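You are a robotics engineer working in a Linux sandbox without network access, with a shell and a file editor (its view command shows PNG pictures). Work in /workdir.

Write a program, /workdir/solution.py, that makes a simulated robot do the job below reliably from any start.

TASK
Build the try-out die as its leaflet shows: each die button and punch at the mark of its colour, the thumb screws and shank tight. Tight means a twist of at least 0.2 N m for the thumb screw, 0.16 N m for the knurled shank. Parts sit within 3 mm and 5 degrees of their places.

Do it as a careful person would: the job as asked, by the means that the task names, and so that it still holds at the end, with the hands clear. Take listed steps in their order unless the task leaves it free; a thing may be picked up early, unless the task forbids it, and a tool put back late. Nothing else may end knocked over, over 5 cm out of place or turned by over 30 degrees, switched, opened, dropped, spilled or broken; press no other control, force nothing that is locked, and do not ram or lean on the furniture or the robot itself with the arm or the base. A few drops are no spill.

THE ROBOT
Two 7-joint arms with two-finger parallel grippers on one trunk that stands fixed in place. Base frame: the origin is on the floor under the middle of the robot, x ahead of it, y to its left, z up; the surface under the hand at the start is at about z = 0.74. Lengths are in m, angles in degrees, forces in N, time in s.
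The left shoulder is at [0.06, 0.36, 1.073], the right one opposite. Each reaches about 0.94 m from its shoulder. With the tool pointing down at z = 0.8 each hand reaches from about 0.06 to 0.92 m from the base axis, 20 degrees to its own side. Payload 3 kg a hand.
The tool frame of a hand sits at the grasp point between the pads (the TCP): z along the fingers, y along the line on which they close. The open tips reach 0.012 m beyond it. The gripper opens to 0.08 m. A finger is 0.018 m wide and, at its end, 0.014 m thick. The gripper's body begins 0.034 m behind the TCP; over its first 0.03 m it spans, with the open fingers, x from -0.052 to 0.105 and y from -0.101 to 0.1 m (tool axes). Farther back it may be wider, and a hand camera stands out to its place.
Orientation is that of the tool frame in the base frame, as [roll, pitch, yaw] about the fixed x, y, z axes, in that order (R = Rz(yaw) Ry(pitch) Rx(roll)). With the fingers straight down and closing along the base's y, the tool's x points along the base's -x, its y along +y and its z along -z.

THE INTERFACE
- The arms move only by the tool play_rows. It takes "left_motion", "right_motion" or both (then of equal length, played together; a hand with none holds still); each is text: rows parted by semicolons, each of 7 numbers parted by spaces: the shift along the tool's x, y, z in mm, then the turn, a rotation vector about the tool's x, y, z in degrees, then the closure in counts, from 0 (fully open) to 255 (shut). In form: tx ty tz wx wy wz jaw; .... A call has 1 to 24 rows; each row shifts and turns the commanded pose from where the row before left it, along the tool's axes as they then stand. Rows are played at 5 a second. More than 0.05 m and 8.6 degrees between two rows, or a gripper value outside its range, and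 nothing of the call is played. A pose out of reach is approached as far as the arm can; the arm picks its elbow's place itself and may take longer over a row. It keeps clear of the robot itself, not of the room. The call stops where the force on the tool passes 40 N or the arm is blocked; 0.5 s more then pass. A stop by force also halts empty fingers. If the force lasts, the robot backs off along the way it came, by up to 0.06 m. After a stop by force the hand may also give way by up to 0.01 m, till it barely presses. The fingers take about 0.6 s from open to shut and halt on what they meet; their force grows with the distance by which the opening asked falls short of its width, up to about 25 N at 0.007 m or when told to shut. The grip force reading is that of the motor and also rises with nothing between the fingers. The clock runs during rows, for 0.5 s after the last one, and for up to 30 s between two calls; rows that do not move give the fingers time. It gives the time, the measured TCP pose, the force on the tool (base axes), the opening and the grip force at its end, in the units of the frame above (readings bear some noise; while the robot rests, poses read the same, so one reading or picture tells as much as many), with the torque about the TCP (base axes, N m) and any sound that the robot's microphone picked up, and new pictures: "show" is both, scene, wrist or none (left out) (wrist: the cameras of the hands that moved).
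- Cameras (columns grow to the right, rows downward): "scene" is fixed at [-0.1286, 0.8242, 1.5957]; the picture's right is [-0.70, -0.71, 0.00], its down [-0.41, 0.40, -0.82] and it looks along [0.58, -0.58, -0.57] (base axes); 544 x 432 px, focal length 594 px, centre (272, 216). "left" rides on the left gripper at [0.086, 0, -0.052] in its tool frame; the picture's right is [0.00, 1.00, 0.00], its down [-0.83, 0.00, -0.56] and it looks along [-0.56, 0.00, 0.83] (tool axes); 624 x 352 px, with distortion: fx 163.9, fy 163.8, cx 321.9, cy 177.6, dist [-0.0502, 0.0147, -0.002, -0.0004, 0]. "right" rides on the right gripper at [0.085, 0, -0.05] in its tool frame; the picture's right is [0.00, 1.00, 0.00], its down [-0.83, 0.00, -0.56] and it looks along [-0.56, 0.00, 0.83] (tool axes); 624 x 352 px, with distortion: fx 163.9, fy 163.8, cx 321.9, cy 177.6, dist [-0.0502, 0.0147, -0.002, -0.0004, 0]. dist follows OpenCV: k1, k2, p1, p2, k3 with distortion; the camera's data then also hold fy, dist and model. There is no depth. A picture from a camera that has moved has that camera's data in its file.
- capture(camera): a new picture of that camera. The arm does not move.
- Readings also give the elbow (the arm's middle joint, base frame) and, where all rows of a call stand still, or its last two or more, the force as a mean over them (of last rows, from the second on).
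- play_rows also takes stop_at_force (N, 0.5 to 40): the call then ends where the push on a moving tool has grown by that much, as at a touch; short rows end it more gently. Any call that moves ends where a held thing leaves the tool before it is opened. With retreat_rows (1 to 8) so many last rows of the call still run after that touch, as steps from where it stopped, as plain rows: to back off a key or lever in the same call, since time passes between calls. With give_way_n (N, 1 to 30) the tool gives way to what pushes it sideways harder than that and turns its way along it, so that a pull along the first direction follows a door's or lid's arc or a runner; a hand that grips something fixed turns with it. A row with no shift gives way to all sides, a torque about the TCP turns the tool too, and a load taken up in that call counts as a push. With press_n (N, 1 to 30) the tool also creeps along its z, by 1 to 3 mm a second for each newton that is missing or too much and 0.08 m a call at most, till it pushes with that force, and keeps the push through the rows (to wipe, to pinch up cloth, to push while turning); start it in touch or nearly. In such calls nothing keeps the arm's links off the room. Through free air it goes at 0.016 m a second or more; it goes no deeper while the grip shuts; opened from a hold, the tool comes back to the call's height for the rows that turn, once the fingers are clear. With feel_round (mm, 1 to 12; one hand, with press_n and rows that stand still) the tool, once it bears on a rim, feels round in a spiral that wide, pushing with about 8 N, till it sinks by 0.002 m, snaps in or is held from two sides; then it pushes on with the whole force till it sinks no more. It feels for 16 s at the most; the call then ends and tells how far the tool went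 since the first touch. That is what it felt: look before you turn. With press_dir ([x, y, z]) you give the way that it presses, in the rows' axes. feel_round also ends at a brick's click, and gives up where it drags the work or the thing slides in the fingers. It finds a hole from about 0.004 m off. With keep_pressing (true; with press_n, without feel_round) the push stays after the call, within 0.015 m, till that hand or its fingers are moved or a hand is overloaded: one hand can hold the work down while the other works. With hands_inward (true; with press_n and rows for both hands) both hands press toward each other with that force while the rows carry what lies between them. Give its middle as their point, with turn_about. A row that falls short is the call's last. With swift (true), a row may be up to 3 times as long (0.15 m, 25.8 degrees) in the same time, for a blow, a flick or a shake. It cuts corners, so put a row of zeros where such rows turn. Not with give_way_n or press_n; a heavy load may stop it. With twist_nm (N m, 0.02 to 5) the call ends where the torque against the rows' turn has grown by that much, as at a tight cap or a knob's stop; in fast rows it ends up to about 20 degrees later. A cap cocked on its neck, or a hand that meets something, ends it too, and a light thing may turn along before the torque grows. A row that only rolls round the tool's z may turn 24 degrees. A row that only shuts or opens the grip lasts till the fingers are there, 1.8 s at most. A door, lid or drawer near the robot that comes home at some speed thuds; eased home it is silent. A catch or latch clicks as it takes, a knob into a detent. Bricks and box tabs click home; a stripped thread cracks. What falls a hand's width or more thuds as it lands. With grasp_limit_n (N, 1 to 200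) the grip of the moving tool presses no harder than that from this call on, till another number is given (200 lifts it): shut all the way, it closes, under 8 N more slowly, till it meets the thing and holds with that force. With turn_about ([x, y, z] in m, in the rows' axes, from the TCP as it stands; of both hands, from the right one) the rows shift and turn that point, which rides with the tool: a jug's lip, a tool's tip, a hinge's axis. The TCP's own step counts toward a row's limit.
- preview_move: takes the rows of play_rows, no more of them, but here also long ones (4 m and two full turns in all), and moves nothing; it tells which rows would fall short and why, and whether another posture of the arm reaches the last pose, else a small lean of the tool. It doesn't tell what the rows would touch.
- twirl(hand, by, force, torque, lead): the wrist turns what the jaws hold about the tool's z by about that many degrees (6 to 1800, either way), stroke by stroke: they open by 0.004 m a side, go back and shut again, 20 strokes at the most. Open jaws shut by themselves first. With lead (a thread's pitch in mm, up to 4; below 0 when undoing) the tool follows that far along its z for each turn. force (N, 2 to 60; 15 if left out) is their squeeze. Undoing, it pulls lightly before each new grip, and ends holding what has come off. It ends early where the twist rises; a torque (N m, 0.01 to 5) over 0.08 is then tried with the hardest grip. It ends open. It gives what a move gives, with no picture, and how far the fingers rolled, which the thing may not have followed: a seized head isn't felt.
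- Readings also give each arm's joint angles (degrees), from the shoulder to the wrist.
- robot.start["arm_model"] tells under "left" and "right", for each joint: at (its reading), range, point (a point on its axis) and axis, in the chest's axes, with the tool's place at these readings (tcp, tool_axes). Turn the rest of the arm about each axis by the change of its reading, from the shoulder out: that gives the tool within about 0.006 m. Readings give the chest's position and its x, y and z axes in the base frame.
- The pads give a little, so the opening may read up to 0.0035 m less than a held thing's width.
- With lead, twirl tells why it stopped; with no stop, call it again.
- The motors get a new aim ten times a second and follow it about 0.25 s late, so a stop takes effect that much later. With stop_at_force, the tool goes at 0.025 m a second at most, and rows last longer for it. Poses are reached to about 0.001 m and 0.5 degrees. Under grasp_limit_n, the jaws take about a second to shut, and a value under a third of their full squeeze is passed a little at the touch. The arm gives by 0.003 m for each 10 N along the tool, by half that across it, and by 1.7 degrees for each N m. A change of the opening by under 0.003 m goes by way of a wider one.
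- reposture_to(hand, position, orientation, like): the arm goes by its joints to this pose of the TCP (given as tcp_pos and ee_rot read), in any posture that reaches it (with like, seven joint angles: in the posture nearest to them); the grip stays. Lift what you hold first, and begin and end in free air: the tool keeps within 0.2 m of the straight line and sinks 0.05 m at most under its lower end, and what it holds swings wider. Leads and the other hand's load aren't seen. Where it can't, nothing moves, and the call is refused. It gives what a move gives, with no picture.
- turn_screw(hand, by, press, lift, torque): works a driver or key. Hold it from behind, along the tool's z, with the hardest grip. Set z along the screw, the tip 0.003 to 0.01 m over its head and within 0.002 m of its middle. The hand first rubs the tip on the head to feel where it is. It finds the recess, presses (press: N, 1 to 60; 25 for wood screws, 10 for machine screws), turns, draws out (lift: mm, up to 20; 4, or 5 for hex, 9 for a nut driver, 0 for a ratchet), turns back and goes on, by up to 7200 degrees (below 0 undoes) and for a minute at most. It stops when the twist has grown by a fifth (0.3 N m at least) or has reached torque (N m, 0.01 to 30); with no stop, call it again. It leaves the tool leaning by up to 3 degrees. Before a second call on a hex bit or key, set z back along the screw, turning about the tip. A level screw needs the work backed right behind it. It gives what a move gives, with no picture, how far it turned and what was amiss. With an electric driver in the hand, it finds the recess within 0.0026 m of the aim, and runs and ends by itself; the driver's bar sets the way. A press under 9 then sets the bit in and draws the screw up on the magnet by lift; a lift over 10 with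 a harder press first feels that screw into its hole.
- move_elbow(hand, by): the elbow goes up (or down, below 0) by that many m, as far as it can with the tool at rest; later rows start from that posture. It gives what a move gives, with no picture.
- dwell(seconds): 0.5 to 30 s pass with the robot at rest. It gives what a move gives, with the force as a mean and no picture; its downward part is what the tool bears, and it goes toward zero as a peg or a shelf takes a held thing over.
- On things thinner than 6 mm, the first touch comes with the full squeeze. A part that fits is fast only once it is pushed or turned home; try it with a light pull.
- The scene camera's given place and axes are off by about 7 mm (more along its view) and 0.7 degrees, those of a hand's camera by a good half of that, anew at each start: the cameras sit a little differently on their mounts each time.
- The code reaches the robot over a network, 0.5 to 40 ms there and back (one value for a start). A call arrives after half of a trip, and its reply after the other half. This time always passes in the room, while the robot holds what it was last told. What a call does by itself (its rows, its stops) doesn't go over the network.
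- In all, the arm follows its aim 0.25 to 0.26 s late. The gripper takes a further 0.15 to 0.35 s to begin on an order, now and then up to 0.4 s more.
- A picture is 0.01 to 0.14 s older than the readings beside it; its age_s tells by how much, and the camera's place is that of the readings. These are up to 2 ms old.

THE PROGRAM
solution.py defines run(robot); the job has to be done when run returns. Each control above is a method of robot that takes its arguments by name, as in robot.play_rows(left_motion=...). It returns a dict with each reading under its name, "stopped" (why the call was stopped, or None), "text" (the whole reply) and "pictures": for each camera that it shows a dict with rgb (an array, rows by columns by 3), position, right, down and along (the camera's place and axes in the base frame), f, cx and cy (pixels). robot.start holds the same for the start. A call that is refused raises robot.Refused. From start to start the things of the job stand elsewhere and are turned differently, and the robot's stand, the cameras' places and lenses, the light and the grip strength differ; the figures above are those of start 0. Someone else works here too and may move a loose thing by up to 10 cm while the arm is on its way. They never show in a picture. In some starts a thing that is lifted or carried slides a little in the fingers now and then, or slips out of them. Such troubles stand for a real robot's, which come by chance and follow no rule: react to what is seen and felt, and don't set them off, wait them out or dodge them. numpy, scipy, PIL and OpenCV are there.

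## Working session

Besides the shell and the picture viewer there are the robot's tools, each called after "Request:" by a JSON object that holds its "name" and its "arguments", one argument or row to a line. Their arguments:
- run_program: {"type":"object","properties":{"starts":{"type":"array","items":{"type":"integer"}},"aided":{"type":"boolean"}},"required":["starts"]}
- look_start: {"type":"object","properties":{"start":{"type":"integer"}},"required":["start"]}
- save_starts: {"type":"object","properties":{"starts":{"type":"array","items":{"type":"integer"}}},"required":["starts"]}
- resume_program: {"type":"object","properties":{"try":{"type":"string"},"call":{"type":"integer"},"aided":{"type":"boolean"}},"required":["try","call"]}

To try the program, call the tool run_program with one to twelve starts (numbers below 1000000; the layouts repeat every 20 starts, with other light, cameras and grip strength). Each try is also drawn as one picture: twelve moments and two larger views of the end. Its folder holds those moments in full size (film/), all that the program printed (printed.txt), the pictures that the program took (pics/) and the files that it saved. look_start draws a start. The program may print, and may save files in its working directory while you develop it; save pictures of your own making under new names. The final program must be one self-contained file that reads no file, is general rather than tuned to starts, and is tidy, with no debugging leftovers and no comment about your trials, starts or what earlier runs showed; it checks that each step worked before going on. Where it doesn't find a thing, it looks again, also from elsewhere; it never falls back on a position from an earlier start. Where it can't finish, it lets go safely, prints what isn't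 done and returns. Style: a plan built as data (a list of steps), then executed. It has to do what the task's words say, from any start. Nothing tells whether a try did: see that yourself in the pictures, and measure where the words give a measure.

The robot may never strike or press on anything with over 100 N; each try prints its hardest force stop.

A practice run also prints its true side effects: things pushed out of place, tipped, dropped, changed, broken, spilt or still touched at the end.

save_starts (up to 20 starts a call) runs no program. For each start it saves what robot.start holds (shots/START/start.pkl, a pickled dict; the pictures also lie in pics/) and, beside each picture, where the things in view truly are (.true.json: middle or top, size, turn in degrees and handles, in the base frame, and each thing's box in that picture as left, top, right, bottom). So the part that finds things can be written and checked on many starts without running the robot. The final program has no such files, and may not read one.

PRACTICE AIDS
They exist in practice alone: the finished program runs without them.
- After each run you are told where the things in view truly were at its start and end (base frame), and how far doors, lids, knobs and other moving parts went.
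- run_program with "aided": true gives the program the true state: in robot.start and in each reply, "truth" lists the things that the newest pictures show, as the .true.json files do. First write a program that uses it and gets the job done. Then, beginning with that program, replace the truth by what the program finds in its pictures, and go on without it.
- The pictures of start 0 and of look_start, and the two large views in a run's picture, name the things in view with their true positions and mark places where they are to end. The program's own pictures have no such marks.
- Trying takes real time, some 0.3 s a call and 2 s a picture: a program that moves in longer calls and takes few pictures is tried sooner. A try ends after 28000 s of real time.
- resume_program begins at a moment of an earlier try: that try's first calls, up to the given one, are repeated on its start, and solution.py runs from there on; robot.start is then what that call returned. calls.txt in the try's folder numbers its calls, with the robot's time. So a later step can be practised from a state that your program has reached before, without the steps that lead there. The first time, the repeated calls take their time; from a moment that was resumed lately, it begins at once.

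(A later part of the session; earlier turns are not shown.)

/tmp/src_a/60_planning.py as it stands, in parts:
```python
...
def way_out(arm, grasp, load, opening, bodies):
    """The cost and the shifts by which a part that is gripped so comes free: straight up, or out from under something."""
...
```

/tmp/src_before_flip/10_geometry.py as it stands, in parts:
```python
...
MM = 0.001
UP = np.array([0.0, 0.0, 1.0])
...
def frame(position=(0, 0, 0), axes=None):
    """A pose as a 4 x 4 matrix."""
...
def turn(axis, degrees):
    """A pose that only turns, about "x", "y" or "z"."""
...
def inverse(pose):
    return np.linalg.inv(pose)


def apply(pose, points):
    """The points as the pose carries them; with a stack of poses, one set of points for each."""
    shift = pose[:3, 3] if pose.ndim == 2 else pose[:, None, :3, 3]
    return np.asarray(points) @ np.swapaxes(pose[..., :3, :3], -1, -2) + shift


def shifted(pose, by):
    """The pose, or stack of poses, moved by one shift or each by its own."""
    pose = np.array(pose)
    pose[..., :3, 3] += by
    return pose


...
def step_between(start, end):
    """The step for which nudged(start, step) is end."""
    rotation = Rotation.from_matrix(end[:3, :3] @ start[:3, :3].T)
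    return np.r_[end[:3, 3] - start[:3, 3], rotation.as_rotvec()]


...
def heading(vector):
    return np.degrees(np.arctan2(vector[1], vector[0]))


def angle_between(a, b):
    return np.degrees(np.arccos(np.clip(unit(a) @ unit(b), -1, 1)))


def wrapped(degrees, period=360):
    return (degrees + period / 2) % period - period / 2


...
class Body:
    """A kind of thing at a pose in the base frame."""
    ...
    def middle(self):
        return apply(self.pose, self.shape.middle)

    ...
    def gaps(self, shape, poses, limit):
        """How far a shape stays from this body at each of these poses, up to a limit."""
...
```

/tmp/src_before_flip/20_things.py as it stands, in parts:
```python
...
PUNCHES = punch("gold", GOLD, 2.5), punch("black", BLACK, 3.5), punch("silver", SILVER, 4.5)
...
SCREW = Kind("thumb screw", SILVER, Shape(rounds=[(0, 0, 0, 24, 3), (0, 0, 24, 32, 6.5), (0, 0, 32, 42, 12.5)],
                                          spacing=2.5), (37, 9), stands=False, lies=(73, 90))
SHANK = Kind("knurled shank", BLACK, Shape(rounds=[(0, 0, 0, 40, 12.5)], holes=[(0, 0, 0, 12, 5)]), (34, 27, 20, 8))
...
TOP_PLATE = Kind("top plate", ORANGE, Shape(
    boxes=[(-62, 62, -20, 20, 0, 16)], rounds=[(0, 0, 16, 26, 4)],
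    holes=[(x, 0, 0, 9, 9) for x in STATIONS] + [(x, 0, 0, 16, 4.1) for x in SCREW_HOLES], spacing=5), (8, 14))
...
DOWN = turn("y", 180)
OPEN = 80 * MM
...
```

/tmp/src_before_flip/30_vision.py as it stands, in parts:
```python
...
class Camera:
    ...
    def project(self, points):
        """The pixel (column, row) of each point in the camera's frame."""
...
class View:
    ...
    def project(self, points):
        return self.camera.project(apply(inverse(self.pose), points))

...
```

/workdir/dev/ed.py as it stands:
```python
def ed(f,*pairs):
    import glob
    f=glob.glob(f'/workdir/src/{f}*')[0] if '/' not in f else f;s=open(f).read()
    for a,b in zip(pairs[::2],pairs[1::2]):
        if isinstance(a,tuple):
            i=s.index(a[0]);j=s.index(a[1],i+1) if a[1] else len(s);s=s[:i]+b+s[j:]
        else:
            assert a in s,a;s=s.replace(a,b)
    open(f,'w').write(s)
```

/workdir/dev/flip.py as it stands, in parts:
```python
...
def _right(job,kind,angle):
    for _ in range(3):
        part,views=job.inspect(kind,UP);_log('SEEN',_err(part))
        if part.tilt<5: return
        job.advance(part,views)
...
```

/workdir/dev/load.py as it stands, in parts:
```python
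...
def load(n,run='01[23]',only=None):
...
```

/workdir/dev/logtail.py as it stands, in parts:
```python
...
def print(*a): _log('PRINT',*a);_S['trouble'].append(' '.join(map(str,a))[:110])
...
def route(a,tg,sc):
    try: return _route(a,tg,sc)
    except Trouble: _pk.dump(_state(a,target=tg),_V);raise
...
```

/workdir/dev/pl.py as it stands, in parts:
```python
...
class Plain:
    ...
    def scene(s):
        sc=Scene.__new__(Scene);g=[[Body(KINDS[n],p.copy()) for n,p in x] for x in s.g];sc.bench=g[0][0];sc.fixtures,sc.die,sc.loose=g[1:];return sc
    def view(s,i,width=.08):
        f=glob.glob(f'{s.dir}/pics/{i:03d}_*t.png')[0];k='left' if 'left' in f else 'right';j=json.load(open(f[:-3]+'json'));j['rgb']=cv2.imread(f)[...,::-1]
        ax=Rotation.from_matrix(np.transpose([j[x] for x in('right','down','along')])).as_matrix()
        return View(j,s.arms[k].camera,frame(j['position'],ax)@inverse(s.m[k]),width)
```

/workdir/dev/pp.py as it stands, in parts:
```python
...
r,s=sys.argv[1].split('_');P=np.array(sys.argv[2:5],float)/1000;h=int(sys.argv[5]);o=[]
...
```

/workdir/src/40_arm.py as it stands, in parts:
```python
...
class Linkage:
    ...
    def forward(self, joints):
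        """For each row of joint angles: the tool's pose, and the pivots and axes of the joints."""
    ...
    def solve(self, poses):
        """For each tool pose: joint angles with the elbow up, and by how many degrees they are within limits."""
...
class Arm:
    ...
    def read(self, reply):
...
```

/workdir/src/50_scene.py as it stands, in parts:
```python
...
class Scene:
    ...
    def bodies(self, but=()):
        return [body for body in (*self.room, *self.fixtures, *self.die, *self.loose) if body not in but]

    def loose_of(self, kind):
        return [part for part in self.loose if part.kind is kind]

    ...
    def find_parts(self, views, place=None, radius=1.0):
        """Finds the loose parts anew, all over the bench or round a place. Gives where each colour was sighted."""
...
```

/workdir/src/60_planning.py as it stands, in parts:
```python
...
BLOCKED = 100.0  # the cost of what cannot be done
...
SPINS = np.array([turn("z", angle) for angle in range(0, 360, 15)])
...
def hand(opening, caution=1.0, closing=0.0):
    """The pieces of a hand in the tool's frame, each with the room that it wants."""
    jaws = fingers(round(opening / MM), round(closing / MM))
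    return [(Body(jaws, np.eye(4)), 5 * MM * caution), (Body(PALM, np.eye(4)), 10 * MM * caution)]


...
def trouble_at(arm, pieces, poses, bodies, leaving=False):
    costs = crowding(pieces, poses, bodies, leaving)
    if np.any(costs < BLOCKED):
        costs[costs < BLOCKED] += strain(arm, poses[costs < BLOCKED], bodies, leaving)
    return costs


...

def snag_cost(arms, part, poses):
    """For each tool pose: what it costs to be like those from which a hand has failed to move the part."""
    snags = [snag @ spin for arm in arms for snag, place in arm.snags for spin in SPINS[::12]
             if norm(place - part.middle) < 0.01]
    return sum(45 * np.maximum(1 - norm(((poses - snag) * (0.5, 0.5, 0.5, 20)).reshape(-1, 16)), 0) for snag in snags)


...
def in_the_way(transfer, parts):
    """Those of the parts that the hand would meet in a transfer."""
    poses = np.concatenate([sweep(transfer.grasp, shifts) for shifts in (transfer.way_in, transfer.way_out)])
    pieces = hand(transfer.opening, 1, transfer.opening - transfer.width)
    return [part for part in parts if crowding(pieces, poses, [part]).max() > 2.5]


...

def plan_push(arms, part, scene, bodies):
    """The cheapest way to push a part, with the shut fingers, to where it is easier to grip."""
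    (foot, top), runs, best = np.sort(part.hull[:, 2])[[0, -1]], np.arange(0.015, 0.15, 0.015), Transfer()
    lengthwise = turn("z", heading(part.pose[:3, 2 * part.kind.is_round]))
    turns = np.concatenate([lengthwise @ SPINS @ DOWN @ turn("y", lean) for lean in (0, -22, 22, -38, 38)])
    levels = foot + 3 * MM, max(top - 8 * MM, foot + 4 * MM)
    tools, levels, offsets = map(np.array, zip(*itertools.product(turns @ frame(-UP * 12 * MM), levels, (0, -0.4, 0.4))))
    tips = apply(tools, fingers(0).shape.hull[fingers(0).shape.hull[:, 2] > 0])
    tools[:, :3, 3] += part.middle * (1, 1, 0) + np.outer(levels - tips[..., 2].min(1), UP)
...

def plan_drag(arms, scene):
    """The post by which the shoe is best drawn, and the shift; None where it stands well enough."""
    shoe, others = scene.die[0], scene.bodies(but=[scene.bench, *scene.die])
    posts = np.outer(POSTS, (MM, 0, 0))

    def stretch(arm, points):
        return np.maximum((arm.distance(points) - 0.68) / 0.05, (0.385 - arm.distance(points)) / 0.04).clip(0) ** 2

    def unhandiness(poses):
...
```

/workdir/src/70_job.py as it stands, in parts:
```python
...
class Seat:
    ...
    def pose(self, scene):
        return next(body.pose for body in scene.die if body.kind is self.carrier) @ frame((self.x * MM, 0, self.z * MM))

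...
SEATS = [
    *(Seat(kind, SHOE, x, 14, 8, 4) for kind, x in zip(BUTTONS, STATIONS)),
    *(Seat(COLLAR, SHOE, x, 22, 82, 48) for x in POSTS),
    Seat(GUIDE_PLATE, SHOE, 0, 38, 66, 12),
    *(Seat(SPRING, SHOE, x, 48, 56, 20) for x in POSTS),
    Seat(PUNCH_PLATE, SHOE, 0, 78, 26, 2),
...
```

```bash
cd /workdir; grep -n "twirl" runs/033_start217/calls.txt; tail -75 runs/033_start217/calls.txt | awk '{printf "%s:%s:%s ",$1,$2,substr($4,1,4)}'; echo; python - <<'E'
import json,glob,os,numpy as np
np.set_printoptions(precision=3,suppress=True)
F=sorted(glob.glob('/workdir/runs/033_start217/pics/*t.json'),key=lambda f:int(os.path.basename(f).split('_')[0]))
for f in F[-10:]:
    j=json.load(open(f));print(os.path.basename(f),*[np.array(j[k]) for k in('position','along')])
E
sed -n 60,256p src/50_scene.py
```

```text
843:843 1514.4 s twirl
844:844 1575.9 s twirl
845:845 1632.4 s twirl
774:1343.2:play 775:1343.9:play 776:1344.6:play 777:1345.3:play 778:1348.4:play 779:1349.1:play 780:1351.6:play 781:1353.4:play 782:1354.7:play 783:1357.7:play 784:1358.8:dwel 785:1358.8:capt 786:1360.4:play 787:1361.4:dwel 788:1361.4:capt 789:1363.7:play 790:1364.7:dwel 791:1364.7:capt 792:1369.3:play 793:1370.4:dwel 794:1370.4:capt 795:1372.4:play 796:1373.4:dwel 797:1373.4:capt 798:1375.7:play 799:1376.7:dwel 800:1376.8:capt 801:1380.4:play 802:1385.9:play 803:1387.4:play 804:1388.5:move 805:1389.6:dwel 806:1389.6:capt 807:1390.6:play 808:1393.3:play 809:1394.0:play 810:1394.7:play 811:1395.4:play 812:1396.6:play 813:1399.7:play 814:1400.7:dwel 815:1400.7:capt 816:1406.8:play 817:1407.9:play 818:1409.4:move 819:1410.4:dwel 820:1410.4:capt 821:1412.6:play 822:1413.3:play 823:1416.4:play 824:1417.2:play 825:1418.7:play 826:1420.5:play 827:1421.8:play 828:1425.4:play 829:1426.4:dwel 830:1426.4:capt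 831:1428.4:play 832:1429.5:dwel 833:1429.5:capt 834:1431.6:play 835:1432.7:dwel 836:1432.7:capt 837:1439.7:play 838:1440.8:move 839:1445.2:play 840:1446.6:play 841:1448.9:play 842:1449.6:play 843:1514.4:twir 844:1575.9:twir 845:1632.4:twir 846:1633.5:play 847:1635.8:play 848:1637.0:play 
847_left.json [ 0.702 -0.138  0.967] [-0.542 -0.144 -0.828]
850_left.json [0.72  0.153 0.889] [-0.542 -0.144 -0.828]
853_left.json [0.7   0.076 0.891] [-0.541  0.144 -0.829]
856_left.json [0.819 0.146 0.891] [-0.564  0.002 -0.826]
862_left.json [0.638 0.139 0.85 ] [ 0.658  0.122 -0.743]
871_left.json [0.64  0.139 0.851] [ 0.656  0.129 -0.744]
876_left.json [0.6   0.001 0.824] [-0.187 -0.891  0.414]
886_left.json [ 0.58  -0.056  0.967] [ 0.151 -0.544 -0.825]
889_left.json [ 0.656 -0.074  0.966] [-0.147 -0.538 -0.83 ]
892_left.json [0.615 0.041 0.967] [-0.144 -0.547 -0.825]
    """The best pose of a large thing that stands flat at the height of the bench."""
    places = sightings(kind.colour, backdrops, grid, (6, 6, 0))[:2]
    if not len(places):
        raise Trouble(f"the {kind.name} is not in sight")
    seeds = np.array([frame((*place[:2], BENCH_Z)) @ turn("z", a) for place in places for a in range(0, 360, 10)])
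    play = kind.shape.reach / MM / 8
    return best_poses(kind, seeds, freedom(play, play, yaw=6), backdrops, [], 20)[0]


def by_gold_mark(kind, poses, backdrops):
    """Of these poses, each also turned end for end, the one that puts the kind's first mark on something gold."""
    (x0, x1), (y0, y1), (z, _) = kind.shape.marks[0]
    patch = lattice(np.linspace(x0 - 3 * MM, x1 + 3 * MM, 9), np.linspace(y0 - 4 * MM, y1 + 4 * MM, 9), [z + MM])

    def warmth(pose):
        points, total = apply(pose, patch[:, :, 0]), 0
        for backdrop in backdrops:
            light = backdrop.view.light_at(backdrop.view.project(points))[backdrop.evidence(points, GOLD)[0]]
            total += np.sum((light[:, 0] > 2 * light[:, 2]) - 0.03) * (apply(inverse(pose), backdrop.eye)[2] > z)
        return total

    return max((pose @ turn("z", angle) for pose in poses for angle in (0, 180)), key=warmth)


def facing(backdrops, place, count=5):
    """The nearest views that have a place in sight."""
    clear = [backdrop for backdrop in backdrops if backdrop.evidence(place[None] + UP * 5 * MM, ORANGE)[1][0]]
    return sorted(clear or backdrops, key=lambda backdrop: norm(backdrop.eye - place))[:count]


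class Scene:
    """All that is known of the room, the tray and board, the die (its shoe first) and the loose parts."""

    def __init__(self, views):
        self.bench = Body(BENCH, find_bench(views))
        self.fixtures, self.die, self.loose = [Body(UNSEEN, self.bench.pose)], [], []

    @property
    def room(self):
        return [self.bench, Body(LEAFLET_STAND, self.bench.pose @ LEAFLET_ON_BENCH), Body(WALLS, self.bench.pose)]

    @property
    def missing(self):
        """How many parts have not been found."""
        return (collections.Counter(PARTS) - collections.Counter(body.kind for body in self.die + self.loose)).total()

    def bodies(self, but=()):
        return [body for body in (*self.room, *self.fixtures, *self.die, *self.loose) if body not in but]

    def loose_of(self, kind):
        return [part for part in self.loose if part.kind is kind]

    def from_front_edge(self, points):
        return apply(inverse(self.bench.pose), points)[..., 0] - BENCH.shape.low[0]

    def from_edges(self, points):
        return np.min((BENCH.shape.high - np.abs(apply(inverse(self.bench.pose), points)))[..., :2], -1)

    def grid(self, spacing, heights, place=None, radius=1.0):
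        """Points over the bench, or over the piece of it round a place."""
        middle = np.zeros(3) if place is None else apply(inverse(self.bench.pose), place)
        middle = np.clip(middle, BENCH.shape.low, BENCH.shape.high)
        low, high = np.maximum(middle - radius, BENCH.shape.low), np.minimum(middle + radius, BENCH.shape.high)
        return apply(self.bench.pose, lattice(spread(low[0], high[0], spacing), spread(low[1], high[1], spacing), heights))

    def find_fixtures(self, views):
        """Finds the tray, the board and the shoe, and from them how the cameras sit on the hands."""
        backdrops, found = [Backdrop(view, self.room[:2]) for view in views], []
        for kind in TRAY, BOARD, SHOE:
            body = Body(kind, find_flat(kind, backdrops, self.grid(0.01, [0.015])))
            if kind is BOARD:
                body.pose = body.pose @ turn("z", 90 * (abs(body.pose[:, 0] @ self.bench.pose[:, 0]) < 0.7))
            if kind is SHOE:
                body.pose = by_gold_mark(kind, [body.pose], backdrops)
            found.append(body)
            for backdrop in backdrops:
                backdrop.add(body)
        cameras = list(dict.fromkeys(view.camera for view in views))
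        for spans in np.geomspace(8, 1.5, 30), np.geomspace(3, 1.5, 8):
            align([([body], freedom(10, 10, yaw=3)) for body in found], views, [], spans, cameras)
            trays = [Body(TRAY, found[0].pose @ turn("z", angle)) for angle in range(0, 360, 90)]
            found[0] = max(trays, key=lambda tray: agreement([tray], views, []))
        align([([self.bench], freedom(20, 20, yaw=3))], views, found + self.room[1:2], (16, 12, 8, 6, 4, 2))
        self.fixtures, self.die = found[:2], found[2:]

    def find_die(self, views, others=()):
        """Makes the poses of the shoe and of all that is fitted to it agree with new views."""
        shoe, before, others = self.die[0], self.die[0].pose, [*self.bodies(but=self.die), *others]
        if lock_on(self.die, freedom(6, 6, yaw=4), views, others) < 0.45:
            move_together(self.die, before)
            pose = find_flat(SHOE, [Backdrop(view, others) for view in views], self.grid(0.01, [0.02], shoe.middle, 0.2))
            pose = max((pose, pose @ turn("z", 180)), key=lambda pose: pose[:, 0] @ before[:, 0])
            if lock_on(self.die, freedom(6, 6, yaw=4), views, others, [pose]) < 0.4:
                move_together(self.die, before)
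                raise Trouble("the die shoe is not where it was")
        plates = [body for body in self.die if not body.kind.is_round]
        align([([plate], freedom(0.3, 0.3, yaw=0.2)) for plate in plates], views, others + self.die, (2, 1.5, 1.5))

    def confirm_die(self, view, held):
        """Checks in one view, past a part in the hand, that the die stands where it did."""
        plates = [body for body in self.die if not body.kind.is_round]
        others = [*self.bodies(but=self.die), held]
        areas = [coverage(plate.kind, plate.pose[None], [Backdrop(view, [*self.bodies(but=[plate]), held])], plate.middle)
                 for plate in plates]
        score, whole = np.sum(areas, (0, 2))
        if score < -0.2 * whole - 150 * MM ** 2:
            raise Trouble("the die shoe is not where it was")
        align([(self.die, freedom(0.3, 0.3, yaw=0.1))], [view], others, (2, 1.5, 1.5))

    def went_down(self, part, views):
        """Whether a part is where it is expected: not gone, cocked, stuck higher up or lying across its seat."""
        others = self.bodies(but=[part])
        backdrops = [Backdrop(view, others) for view in views]

        def merit(change):
            trial = Body(part.kind, part.pose @ change)
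            align([([trial], freedom(0.15, 0.15, yaw=0.2))], views, others, (2, 1.5, 1.5))
            area = coverage(part.kind, trial.pose[None], backdrops, part.middle)[0][0]
            return max(area, 0) * agreement([trial], views, others)

        right = [frame(UP * height * MM) for height in (0, 1, 2)]
        wrong = [frame(UP * height * MM) for height in (5, 8, 11, 15, 20)]
        wrong += [frame(UP * 2 * MM) @ turn("z", a) @ turn("y", 16) for a in range(0, 360, 30) if part.kind.is_round]
        is_down = max(map(merit, wrong)) < 1.05 * max(map(merit, right)) + 10 * MM ** 2
        align([([part], freedom(0.3, 0.3, yaw=0.2))], views, others, (2, 1.5, 1.5))
        areas = coverage(part.kind, np.array([part.pose, *resting_poses(part.kind, part.sight)]), backdrops, part.middle)[0]
        lies_across = part.kind.is_round and areas.max() > 1.22 * areas[0] + 10 * MM ** 2
        return is_down and not lies_across and likeness(part, backdrops) > (0.6 if part.kind is SCREW else 0.3)

    def find_parts(self, views, place=None, radius=1.0):
        """Finds the loose parts anew, all over the bench or round a place. Gives where each colour was sighted."""
        doubted = [part for part in self.loose if place is None or norm((part.middle - place)[:2]) < radius]
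        backdrops = [Backdrop(view, self.bodies(but=doubted)) for view in views]
        self.loose = [part for part in self.loose if part not in doubted]
        grid = self.grid(4 * MM, np.arange(6, 126, 6) * MM, place, radius + 0.02)
        unfitted = collections.Counter(PARTS) - collections.Counter(body.kind for body in self.die)
        places = {}
        for colour in sorted({kind.colour for kind in unfitted}):
            kinds = [kind for kind in unfitted.elements() if kind.colour == colour]
            places[colour] = (sightings(colour, backdrops, grid, (1, 1, 1)) if kinds[0].is_round
                              else sightings(colour, backdrops, grid[::3, ::3], (2, 2, 1)))
            self.find_colour(kinds, places[colour], backdrops, doubted)
        for part in doubted:
            if (len(self.loose_of(part.kind)) < unfitted[part.kind] and likeness(part, backdrops) > -0.1
                    and all(norm(part.middle - other.middle) > 15 * MM for other in self.loose)):
                self.loose.append(part)
        return places

    def find_colour(self, kinds, places, backdrops, former):
        """Explains the sightings of one colour by parts of these kinds, the part that explains the most first."""
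        def merit(part, near, place, support):
            return plausibility(part.kind, part.pose[None], near, place, support)[0]

        offers, bodies = [], self.bodies()
        for place, kind in itertools.product(places[:2 * len(kinds) + 1], dict.fromkeys(kinds)):
            near = facing(backdrops, place)
            support = [body for body in bodies if body.distance(place) < 2 * kind.shape.reach + 0.02] or [self.bench]
            free = freedom(5, 5, 4, 15, 15, 15) if kind.is_round else freedom(15, 15, 4, 4, 4, 6)
            poses = best_poses(kind, resting_poses(kind, place), free, near, support)[:3]
            poses += [part.pose for part in former if part.kind is kind and part.distance(place) < 0.01]
            offers += [(Body(kind, pose), near, place, support) for pose in poses]
        while offers := [offer for offer in offers if offer[0].kind in kinds and is_there(*offer[:2]) and merit(*offer) > 0]:
            favourite, near, *where = max(offers, key=lambda offer: merit(*offer))
            rivals = [part for part, *_ in offers if norm(part.middle - favourite.middle) < 0.025
                      and merit(part, near, *where) > 0.65 * merit(favourite, near, *where)]
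            views = [backdrop.view for backdrop in near]
            shares = {part: self.sharpen(part, views) for part in rivals}
            part = max(rivals, key=lambda part: merit(part, near, *where) * shares[part])
            offers = [offer for offer in offers if offer[0] not in rivals]
            is_extra = sum(other.kind is part.kind for other in self.die + self.loose) >= PARTS.count(part.kind)
            if shares[part] > (0.5 if is_extra else 0.25):
                if len(part.shape.marks):
                    part.pose = by_gold_mark(part.kind, [part.pose, rolled(part, 180)], near)
                kinds.remove(part.kind)
                self.loose.append(part)
                for backdrop in backdrops:
                    backdrop.add(part)

    def sharpen(self, part, views):
        """Lays a part's edges on those in the views and sets it on what bears it. Gives the agreement."""
        others = self.bodies(but=[part])
        if not part.kind.is_round:
            guesses = [rolled(part, angle) for angle in (-30, -15, 15, 30)]
            lock_on([part], freedom(4, 4, 1, 3, 1, 2, part.pose[:3, :3]), views, others, guesses)
        align([([part], freedom(1, 1, 1, 3, 3, 3))], views, others, (3, 2, 2, 1.5, 1.5))
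        if part.kind is TOP_PLATE:
            part.pose = max(part.pose, rolled(part, 180), key=lambda pose: agreement([Body(part.kind, pose)], views, others))
        if part.kind.ends_alike and part.tilt > 90:
            part.pose = part.pose @ end_for_end(part.kind)
        if np.radians(part.tilt) * part.shape.reach < 1.5 * MM:
            part.pose = frame(part.middle) @ turn("z", heading(part.pose[:, 0])) @ frame(-part.shape.middle)
        poses = np.array([shifted(part.pose, UP * height) for height in np.linspace(4 * MM, -4 * MM, 21)])
        gaps = np.min([body.gaps(part.shape, poses, MM) for body in others], 0)
        if borne := np.argmax(gaps < min(gaps[0], 0) - 0.2 * MM):
            part.pose = poses[borne - 1]
        align([([part], freedom(1, 1, yaw=2))], views, others, (2, 1.5, 1.5))
        return agreement([part], views, others)
```

View /workdir/runs/033_start217/film.png

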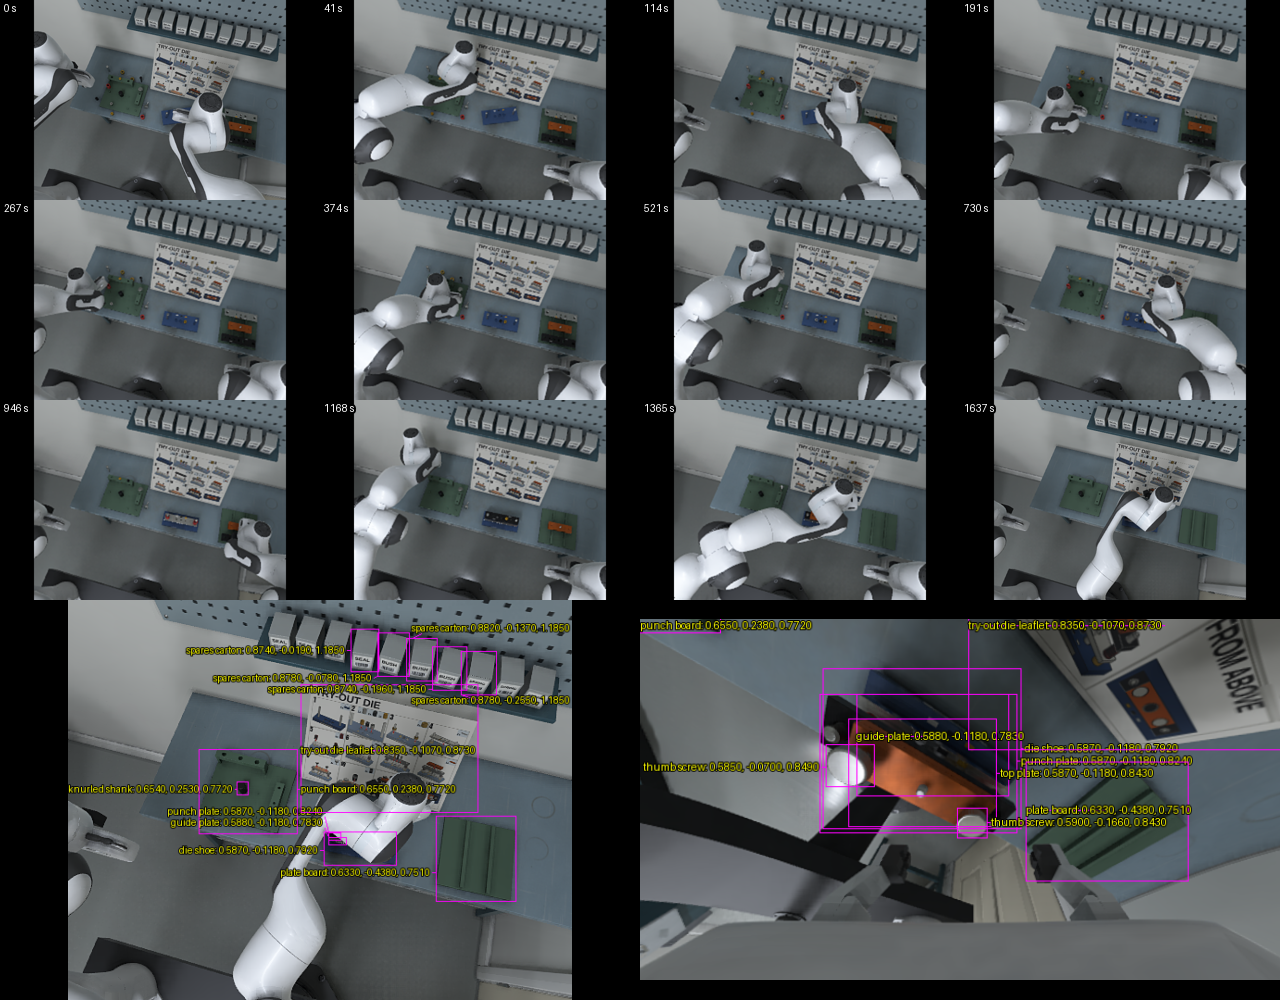

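```bash
cd /workdir && ls runs/033_start217/film | tail -3; cat > /tmp/s217.py <<'E'
exec(open('/workdir/dev/pl.py').read())
R=Plain(33,217);sc=R.scene();sc.die[0].pose=frame((.587,-.118,.74))@turn('z',93)
for s in SEATS: sc.die.append(Body(s.kind,s.pose(sc)))
sc.loose=sc.loose_of(SHANK);a=R.arms['right']
j=json.load(open(sorted(glob.glob(R.dir+'/film/*_right.json'))[-1]));ax=Rotation.from_matrix(np.transpose([j[x] for x in('right','down','along')])).as_matrix()
a.pose=frame(j['position'],ax)@inverse(R.m['right']);a.opening=a.width=OPEN
print(a.pose,a.linkage.solve([a.pose]),a.linkage.low,a.linkage.high,a.linkage.solve([a.rest]))
from scipy.optimize import least_squares
def twisted(j3):
    q=a.linkage.solve([a.pose])[0][0]
    for t in np.linspace(q[2],j3,8):
        q=least_squares(lambda q:np.r_[step_between(a.linkage.forward(q[None])[0][0],a.pose)*100,q[2]-t],q).x
    return q
for j3 in (0,-60,-30,30,60,90,-90):
    q=twisted(j3);q[6]=wrapped(q[6]);a.joints=q
    try: r=len(route(a,a.rest,sc))
    except Trouble as e: r=e
    print(j3,q.round(),a.linkage.forward(q[None])[1][0,3],r)
print(trouble_at(a,hand(OPEN,3),a.pose[None],sc.bodies()))
E
timeout 200 python /tmp/s217.py; grep -h -A6 "twirl" runs/028_start*/log.txt | cut -c1-140 | grep -i "twirl" | head -24
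```

```text
09_1168s.png
10_1365s.png
11_1637s.png
1660.8  . twirl r 1 by=1080 force=30 torqu=0.30000000000000004 lead=1.0 [ 595.6 -164.2  865.8] F [0.4, -0.1, 0.1] w 38.0 !! fingers rolled: 
1723.6  . twirl r 1 by=1080 force=30 torqu=0.30000000000000004 lead=1.0 [ 595.8 -164.1  863.5] F [-0.3, 0.6, -1.1] w 38.0 !! fingers rolled:
1760.1  . twirl r 1 by=1080 force=30 torqu=0.30000000000000004 lead=1.0 [ 595.6 -163.7  862.5] F [0.2, 0.3, 0.4] w 38.0 !! fingers rolled: 2
1849.7  . twirl r 1 by=1080 force=30 torqu=0.30000000000000004 lead=1.0 [600.3 -67.4 866.6] F [-0.6, -0.1, -0.6] w 37.9 !! fingers rolled: 1
1912.6  . twirl r 1 by=1080 force=30 torqu=0.30000000000000004 lead=1.0 [600.2 -68.1 865.1] F [0.2, -1.2, -1.1] w 37.8 !! fingers rolled: 90
1949.5  . twirl r 1 by=1080 force=30 torqu=0.30000000000000004 lead=1.0 [600.4 -68.3 864.7] F [0.0, 0.4, -0.5] w 37.8 !! fingers rolled: 219
2532.9  . twirl r 1 by=1080 force=30 torqu=0.24 lead=1.25 [ 598.2 -115.8  884.2] F [-0.6, -1.4, 0.8] w 38.3 !! fingers rolled: 1032.0 stroke
1607.7  . twirl r 1 by=1080 force=30 torqu=0.30000000000000004 lead=1.0 [ 595.6 -136.8  864.2] F [-0.4, 0.6, 0.1] w 38.3 !! fingers rolled: 
1671.1  . twirl r 1 by=1080 force=30 torqu=0.30000000000000004 lead=1.0 [ 595.9 -136.6  860.4] F [0.2, -0.3, -0.5] w 37.7 !! fingers rolled:
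1705.3  . twirl r 1 by=1080 force=30 torqu=0.30000000000000004 lead=1.0 [ 595.9 -136.4  860.1] F [0.3, 0.9, 0.4] w 37.6 !! fingers rolled: 1
1794.3  . twirl r 1 by=1080 force=30 torqu=0.30000000000000004 lead=1.0 [648.7 -56.1 866.2] F [0.7, -0.1, -0.1] w 37.9 !! fingers rolled: 10
1856.8  . twirl r 1 by=1080 force=30 torqu=0.30000000000000004 lead=1.0 [648.3 -56.1 864.6] F [-0.4, -0.1, -1.1] w 37.6 !! fingers rolled: 9
1893.0  . twirl r 1 by=1080 force=30 torqu=0.30000000000000004 lead=1.0 [648.8 -56.5 864.1] F [0.3, -0.2, -0.7] w 37.6 !! fingers rolled: 22
2068.0  . twirl r 1 by=1080 force=30 torqu=0.24 lead=1.25 [622.1 -96.4 884. ] F [0.4, 0.0, 0.1] w 38.5 !! fingers rolled: 1032.0 strokes: 8 
1333.2  . twirl r 1 by=1080 force=30 torqu=0.30000000000000004 lead=1.0 [ 599.1 -149.1  865.5] F [-0.8, 0.0, -0.1] w 38.0 !! fingers rolled:
1394.3  . twirl r 1 by=1080 force=30 torqu=0.30000000000000004 lead=1.0 [ 599.  -149.3  862.6] F [-0.2, -0.7, -0.6] w 38.0 !! fingers rolled
1429.8  . twirl r 1 by=1080 force=30 torqu=0.30000000000000004 lead=1.0 [ 598.2 -149.9  862. ] F [-0.6, 0.5, 0.4] w 38.0 !! fingers rolled: 
1518.5  . twirl r 1 by=1080 force=30 torqu=0.30000000000000004 lead=1.0 [598.  -52.8 865.2] F [0.4, -0.5, 0.3] w 38.0 !! fingers rolled: 108
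1580.1  . twirl r 1 by=1080 force=30 torqu=0.30000000000000004 lead=1.0 [598.  -52.9 864.1] F [0.4, 0.1, 0.9] w 38.2 !! fingers rolled: 900.
1616.0  . twirl r 1 by=1080 force=30 torqu=0.30000000000000004 lead=1.0 [598.7 -52.3 864. ] F [-0.2, 0.0, -0.7] w 38.2 !! fingers rolled: 23
1782.0  . twirl r 1 by=1080 force=30 torqu=0.24 lead=1.25 [ 598.7 -101.3  884. ] F [0.1, 0.9, 0.0] w 38.8 !! fingers rolled: 1031.0 strokes:
1664.8  . twirl r 1 by=1080 force=30 torqu=0.30000000000000004 lead=1.0 [ 628.2 -110.8  864.7] F [0.0, -1.1, 0.0] w 37.7 !! fingers rolled: 
1726.0  . twirl r 1 by=1080 force=30 torqu=0.30000000000000004 lead=1.0 [ 628.  -110.6  861.3] F [0.5, 0.2, 0.4] w 37.7 !! fingers rolled: 9
1760.2  . twirl r 1 by=1080 force=30 torqu=0.30000000000000004 lead=1.0 [ 627.5 -110.9  860.6] F [-0.8, 0.3, 0.0] w 37.7 !! fingers rolled: Traceback (most recent call last):
  File "/tmp/s217.py", line 5, in <module>
    j=json.load(open(sorted(glob.glob(R.dir+'/film/*_right.json'))[-1]));ax=Rotation.from_matrix(np.transpose([j[x] for x in('right','down','along')])).as_matrix()
                     ~~~~~~~~~~~~~~~~~~~~~~~~~~~~~~~~~~~~~~~~~~~~~^^^^
IndexError: list index out of range
```

```bash
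cd /workdir && cat dev/pp.py; python - <<'E'
import json,glob,os,numpy as np
np.set_printoptions(precision=2,suppress=True)
F=sorted(glob.glob('/workdir/runs/033_start211/pics/*t.json'),key=lambda f:int(os.path.basename(f).split('_')[0]))
o=[]
for f in F[110:]:
    j=json.load(open(f));o.append(os.path.basename(f).split('_')[0]+os.path.basename(f).split('_')[1][0]+':%d,%d'%tuple(np.array(j['position'][:2])*100))
print(' '.join(o))
E
```

```text
# pp.py RUN_START x y z half n n n: crops of a plain run's pictures round a place
import sys,glob,json,numpy as np,cv2
r,s=sys.argv[1].split('_');P=np.array(sys.argv[2:5],float)/1000;h=int(sys.argv[5]);o=[]
for n in sys.argv[6:]:
    f=glob.glob(f'/workdir/runs/{int(r):03d}_start{s}/pics/{int(n):03d}_*t.png')[0];j=json.load(open(f[:-3]+'json'));im=cv2.imread(f)
    c=np.array([j[k] for k in('right','down','along')])@(P-j['position']);u=cv2.projectPoints(c[None],np.zeros(3),np.zeros(3),np.array([[j['f'],0,j['cx']],[0,j['fy'],j['cy']],[0,0,1]]),np.array(j['dist'],float))[0].ravel()
    u=np.clip(u,h,(624-h,352-h)).astype(int);im=cv2.resize(im[u[1]-h:u[1]+h,u[0]-h:u[0]+h][::-1,::-1],(250,250),interpolation=cv2.INTER_CUBIC);cv2.putText(im,n,(3,15),0,.5,(0,255,255));o.append(im)
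while len(o)%5:o.append(o[0]*0)
cv2.imwrite('/tmp/o.png',np.vstack([np.hstack(o[i:i+5]) for i in range(0,len(o),5)]))
548r:72,-61 557r:72,-61 561r:59,-18 572r:59,-12 575r:50,-15 578r:54,-5 582r:51,11 585r:58,4 588r:45,8 595l:44,11 602l:44,11 605l:59,5 618l:59,-1 621l:67,1 624l:59,8 627l:77,30 630l:70,35 633l:80,39 637l:74,20 643l:74,20 650l:59,-9 661l:52,-16 664l:59,-11 668l:65,-18 673r:63,-37 676r:61,-45 679r:57,-32 684r:67,-44 690r:66,-44 694r:59,-18 705r:59,-12 708r:65,-6 711r:69,-16 716l:68,16 719l:62,22 723l:64,10 733l:70,19 736l:62,19 739l:69,26 754l:65,19 757l:66,11 761l:81,19 773l:69,9 776l:69,23 779l:63,17 782l:66,12 785l:58,11 788l:62,21 792l:60,15 799l:60,15 802l:49,21 810l:65,17 813l:68,26 817l:68,9 833l:61,14 836l:80,16 840l:79,24 850l:69,29 854l:65,20 857l:83,28 860l:82,19 863l:66,24 866l:64,15 876l:76,18 879l:86,18 882l:76,9 894l:60,-10 897l:65,-17 900l:76,17 903l:78,25 906l:76,8 922l:74,17 925l:74,27 928l:76,9 931l:75,17 934l:75,27 938l:86,22 943l:71,20 950l:71,20 953l:64,12 964l:73,17 967l:75,8 970l:75,27 981l:61,18 985l:76,26 989l:80,16 1000l:77,17 1003l:77,26 1006l:82,10 1017l:73,19 1021l:73,10 1024l:73,28 1036l:76,16 1039l:78,25 1042l:76,8 1053l:80,18 1056l:77,27 1059l:77,10 1070l:60,-10 1073l:65,-17 1076l:76,16 1079l:82,22 1082l:76,8 1093l:80,16 1096l:76,7 1099l:76,26 1102l:60,-9 1105l:69,-4 1108l:76,18 1111l:76,26 1114l:86,20 1117l:60,-9 1120l:59,-1 1123l:76,18 1126l:83,25 1129l:79,9 1132l:60,-11 1135l:70,-13 1139l:76,17 1142l:80,24 1145l:76,8 1148l:60,-11 1151l:58,-20 1154l:76,17 1157l:80,24 1160l:76,8 1163l:60,-11 1166l:67,-18 1169l:76,17 1172l:80,24 1175l:76,8 1178l:60,-11 1181l:58,-20
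```

```bash
cd /workdir && python dev/pp.py 33_211 720 175 760 70 716 736 754 782 833 850 876 900 922 931 964 1000 1017 1053 1169; python - <<'E'
s=open('/tmp/s217.py').read().split('\n')
s=s[:4]+['a.opening=a.width=OPEN;print(a.linkage.low,a.linkage.high,a.linkage.solve([a.rest]))']+s[7:13]+['''
top=np.array([.590,-.166,.868]);grasps=shifted(SPINS@DOWN,top-UP*.002)
c=trouble_at(a,hand(.036),grasps,sc.bodies())+np.abs(a.linkage.solve(grasps)[0][:,6]+45)/60;print('chosen',c.argmin(),a.linkage.solve(grasps[[c.argmin()]]))
P=np.array([[.590,-.166,.862],[.585,-.070,.868],[.587,-.118,.855]]);U=(np.array([[972,823],[846,766],[922,787]])-(640,619))*624/640
def mk(x): return frame(x[:3])@turn('z',x[3])@DOWN
x=min((least_squares(lambda x:(a.camera.project(apply(inverse(mk(x)@a.camera.mount),P))-U).ravel(),[.59,-.166,.9,y],x_scale=[.001]*3+[1]) for y in range(0,360,45)),key=lambda r:r.cost);print(x.x,x.cost);a.pose=mk(x.x)
print(a.linkage.solve([a.pose]),trouble_at(a,hand(OPEN,3),a.pose[None],sc.bodies()))
''']+s[13:]
open('/tmp/s217.py','w').write('\n'.join(s))
E
timeout 200 python /tmp/s217.py;  grep -h -A2 "twirl" runs/028_start*/log.txt | grep "play_" | cut -c1-140 | head -12
```

```text
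[-164.  -99. -164.    6. -164.  -33. -209.] [164.  99. 164. 174. 164. 179. 119.] (array([[ -6.37, -46.46,  -0.43, 158.92,  -0.34,  67.54,  -6.54]]), array([18.08]))
chosen 4 (array([[ 20.05,  20.56,   0.04, 124.36,  -0.03,  35.08, -39.89]]), array([52.64]))
[  0.59  -0.16   0.91 215.7 ] 8.608086820117498
(array([[  20.38,   16.31,    0.02,  123.35,   -0.02,   40.34, -195.28]]), array([13.72])) [0.61]
0 [ 20.  16.   0. 123.  -0.  40. 165.] [ 0.22 -0.3   1.35] the right hand finds no clear way
-60 [ 78.  32. -60. 121.  37.  48. 140.] [ 0.17 -0.18  1.32] the right hand finds no clear way
-30 [ 50.  19. -30. 123.  14.  41. 155.] [ 0.2  -0.26  1.35] the right hand finds no clear way
30 [ -9.  19.  30. 123. -14.  41. 174.] [ 0.23 -0.35  1.35] the right hand finds no clear way
60 [ -37.   32.   60.  121.  -37.   48. -170.] [ 0.26 -0.43  1.32] 16
90 [ -52.   79.   90.  117.  -80.   85. -151.] [ 0.32 -0.55  1.13] 16
-90 [ 93.  79. -90. 117.  80.  85. 120.] [ 0.13 -0.05  1.13] the right hand finds no clear way
[0.61]
1761.4  . play_ r 1 [ 595.6 -163.7  862.5] F [0.1, -0.1, -0.5] w 40.2 [ 14.  22.   6. 123.  -5.  35. -44.]
1763.8  . play_ r 8 [ 595.2 -162.9  902.8] F [-1.0, 0.2, -0.2] w 40.2 [ 14.  17.   6. 123.  -4.  40. -45.]
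1950.8  . play_ r 1 [600.4 -68.3 864.7] F [0.4, 0.0, 0.3] w 39.8 [ 19.  28.  10. 113.  -6.  39. -55.]
1953.2  . play_ r 8 [600.  -67.  904.8] F [0.3, 0.8, -0.1] w 39.8 [ 18.  24.  11. 113.  -5.  44. -56.]
2534.4  . play_ r 1 [ 598.2 -115.8  884.2] F [-0.7, -0.5, -0.1] w 40.4 [ 37.  23. -13. 118.   7.  40.  66.]
2535.7  . play_ r 1 [ 598.2 -115.8  884.2] F [-0.3, -0.3, 0.1] w 80.0 [ 37.  23. -13. 118.   7.  40.  66.]
1707.2  . play_ r 1 [ 596.  -136.4  860.1] F [-0.4, -0.3, -0.2] w 39.6 [ 28.  24.  -5. 121.   4.  36. -29.]
1709.3  . play_ r 7 [ 595.7 -136.5  900.6] F [1.3, -0.4, -0.2] w 39.6 [ 28.  19.  -5. 120.   3.  41. -29.]
1894.3  . play_ r 1 [648.9 -56.5 864.1] F [0.5, -0.7, -0.1] w 39.8 [  8.  36.  21. 101. -17.  45. -58.]
1896.6  . play_ r 8 [648.7 -55.9 903.9] F [-0.3, 0.9, -0.6] w 39.8 [  8.  33.  22. 101. -15.  49. -58.]
2069.2  . play_ r 1 [622.1 -96.4 884.1] F [0.7, 0.3, -0.1] w 45.5 [ 37.  27. -12. 111.   7.  43.  65.]
2070.9  . play_ r 5 [622.  -96.7 903.8] F [-0.9, -0.4, 0.1] w 39.5 [ 37.  25. -12. 111.   7.  45.  65.]
```

View /tmp/o.png

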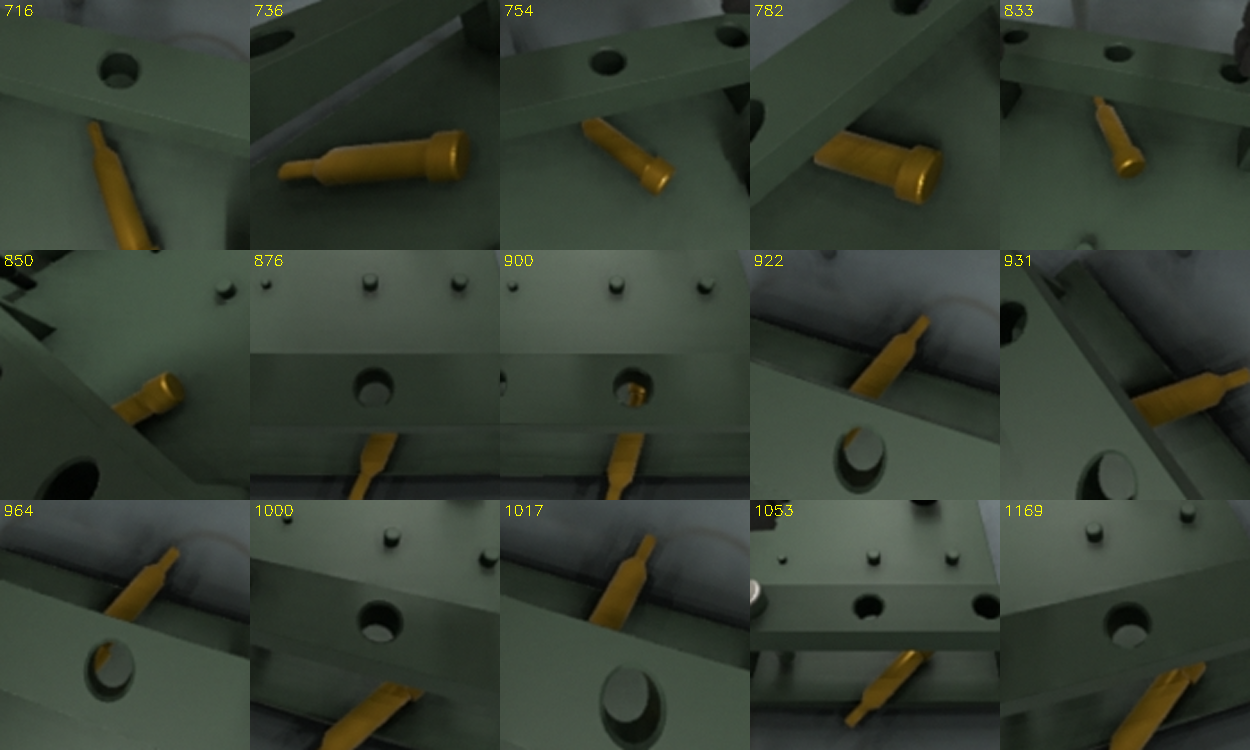

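```bash
cd /workdir && cat dev/load.py; PYTHONPATH=dev python - <<'E'
from ed import ed
ed('60','''    least_slack, least_gap = (np.clip(slack[0] - 5, -40, 4), min(gaps[0] - MM, 0)) if leaving else (4, 0)
''','''    least_slack, least_gap = (np.clip(slack[0] - 5, -40, 4), min(gaps[0] - MM, 0)) if leaving else (4, 0)
    if leaving and abs(arm.joints[6] - joints[0, 6]) > 180:  # the wrist is wound up, and has to come back that way
        least_slack = -40
''')
E
(timeout 100 python /tmp/s217.py | tail -8) & cat > /tmp/s211.py <<'E'
exec(open('/workdir/dev/pl.py').read())
new=plan_push;src=open('/workdir/keep/src_029/60_planning.py').read();exec(src[src.index('def plan_push'):src.index('def plan_drag')].replace('snag_cost(arms,','snag_cost(arms,part,'));old=plan_push;plan_push=new
def mk(n):
    R=Plain(33,n);sc=R.scene();sc.die[0].pose={211:frame((.592,-.107,.74))@turn('z',-89),218:frame((.625,.014,.74))@turn('z',72)}[n]
    for s in SEATS[:9]: sc.die.append(Body(s.kind,s.pose(sc)))
    sc.loose=[b for b in sc.loose if b.kind in(*PUNCHES,SCREW,SHANK,TOP_PLATE)];return R,sc,list(R.arms.values())
def show(T,sc,p): return (round(T.cost,1),(T.way_out[0]/MM).round(),(T.grasp[:3,3]/MM).round(),round(angle_between(T.grasp[:3,2],-UP)),[o.kind.name for o in in_the_way(T,[o for o in sc.loose if o is not p])]) if T.cost<BLOCKED else None
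def tidy(sc,p): return sc.bodies(but=sc.loose)+[Body(o.kind,o.pose,movable=True) for o in sc.loose if o is not p]
E
cat > /tmp/t.py <<'E'
exec(open('/tmp/s211.py').read())
R,sc,arms=mk(211);print(sc.fixtures[0].middle)
for N in (716,719,723),(733,736,739),(754,757,761),(773,776,779),(810,813,817),(833,836,840),(850,854,857),(860,863,866),(876,879,882):
    p=sc.loose_of(PUNCHES[0])[0];sc.find_parts([R.view(i) for i in N],p.middle,.12);p=sc.loose_of(PUNCHES[0])[0]
    if N[0]==810: sc.loose_of(SHANK)[0].pose=frame((.581,.211,.752))
    print(N,(p.middle/MM).round(),'head dir',round(heading(p.pose[:,2])),[(b.kind.name[:8],(b.middle[:2]/MM).round()) for b in sc.loose if b.kind in(SHANK,PUNCHES[2])],flush=True)
    pickle.dump([(b.kind.name,b.pose) for b in sc.loose],open(f'/tmp/st211_{N[0]}.pkl','wb'))
    if N[0] in(716,733):
        for f in old,new: print('   ',show(f(arms,p,sc,tidy(sc,p)),sc,p),flush=True)
E
timeout 200 python /tmp/t.py; wait
```

```text
import glob,pickle,sys,time
for f in sorted(glob.glob('/workdir/src/*.py')): exec(compile(open(f).read(),f,'exec'))
np.set_printoptions(precision=2,suppress=True,linewidth=200)
class Fake: pass
View.rgb=property(lambda v:120*v.light**(1/2.2))
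def load(n,run='01[23]',only=None):
    D=pickle.load(open(glob.glob(f'/workdir/runs/{run}_start{n}/data.pkl')[0],'rb'));r=Fake();r.start=D['start'];arms={k:Arm(r,k) for k in('left','right')};views=[]
    for v in D['views']:
        if only and v['tag']!=only: continue
        p=dict(v['pic']);p['rgb']=cv2.imdecode(p['rgb'],1);w=View(p,arms[v['arm']].camera,v['tool'],v['width']);w.d=v;views.append(w)
    truth=[]
    for v in D['views']:
        for t in v['truth'] or []:
            if not any(norm(np.subtract(t['centre'],s['centre']))<.003 and s['name']==t['name'] for s in truth): truth.append(t)
    return arms,views,truth
def overlay(v,bodies,sc=2,about=None,half=40,others=()):
    im=np.clip(v.rgb[...,::-1],0,255).astype('uint8');im=cv2.resize(im,None,fx=sc,fy=sc,interpolation=cv2.INTER_CUBIC)
    for b in bodies:
        X=match_edges(v,b,[*bodies,*others],2)[0]
        for u in (v.project(X)+0.5)*sc-0.5: cv2.circle(im,(int(round(u[0])),int(round(u[1]))),1 if sc>1 else 0,(255,0,255),-1)
    if about is not None:
        u=np.clip(v.project(about),half,(624-half,352-half)).astype(int);im=im[(u[1]-half)*sc:(u[1]+half)*sc,(u[0]-half)*sc:(u[0]+half)*sc]
    else: im=im[:250*sc]
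    return im[::-1,::-1]
def grid(ims,cols):
    while len(ims)%cols: ims.append(ims[0]*0)
    return np.vstack([np.hstack(ims[i:i+cols]) for i in range(0,len(ims),cols)])
def pr(p): return '%s y%.1f t%.1f'%((p[:3,3]*1000).round(1),heading(p[:,1])-90,angle_between(p[:3,2],UP))
def mesh(x,y,z): return np.stack(np.meshgrid(x,y,z,indexing='ij'),-1)
PAL=np.array([(90,90,90),(140,120,100),(60,120,60),(160,60,20),(190,190,150),(60,20,60),(0,100,255),(0,200,230),(0,0,200),(0,0,0),(255,255,255)]+[(255,0,255)]*5,'uint8')
def seg(v,sc=2,about=None,half=40):
    im=(v.colours.astype('f').T@PAL[:11]).reshape(352,624,3).astype('uint8');im=cv2.resize(im,None,fx=sc,fy=sc,interpolation=cv2.INTER_NEAREST)
    if about is not None:
        u=np.clip(v.project(about),half,(624-half,352-half)).astype(int);im=im[(u[1]-half)*sc:(u[1]+half)*sc,(u[0]-half)*sc:(u[0]+half)*sc]
    else: im=im[:250*sc]
    return im[::-1,::-1]
def strip(views,p,n=7,half=30,sc=3,bodies=()):
    vs=sorted([v for v in views if v.frames(v.project(p)) and v.behind_hand(unit(p-v.eye)[None])[0]>1],key=lambda v:norm(v.eye-p))[:n]
    a=[overlay(v,bodies,sc,p,half) for v in vs];b=[seg(v,sc,p,half) for v in vs];z=[np.zeros((2*half*sc,2*half*sc,3),'uint8')]*(n-len(a));return a+z+b+z
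0 [ 20.  16.   0. 123.  -0.  40. 165.] [ 0.22 -0.3   1.35] 16
-60 [ 78.  32. -60. 121.  37.  48. 140.] [ 0.17 -0.18  1.32] 16
-30 [ 50.  19. -30. 123.  14.  41. 155.] [ 0.2  -0.26  1.35] 16
30 [ -9.  19.  30. 123. -14.  41. 174.] [ 0.23 -0.35  1.35] 16
60 [ -37.   32.   60.  121.  -37.   48. -170.] [ 0.26 -0.43  1.32] 16
90 [ -52.   79.   90.  117.  -80.   85. -151.] [ 0.32 -0.55  1.13] 16
-90 [ 93.  79. -90. 117.  80.  85. 120.] [ 0.13 -0.05  1.13] 16
[0.61]
[0.66 0.14 0.77]
(716, 719, 723) [701. 172. 758.] head dir -143 [('knurled ', array([682., 115.])), ('silver p', array([800., 225.]))]
    (np.float64(16.5), array([ -3., -19.,   0.]), array([701., 205., 774.]), 22, [])
    (np.float64(16.7), array([15., 11.,  0.]), array([656., 144., 774.]), 22, [])
(733, 736, 739) [713. 176. 758.] head dir -146 [('knurled ', array([682., 115.])), ('silver p', array([802., 225.]))]
    (np.float64(17.3), array([19.,  1.,  0.]), array([667., 172., 774.]), 22, [])
```

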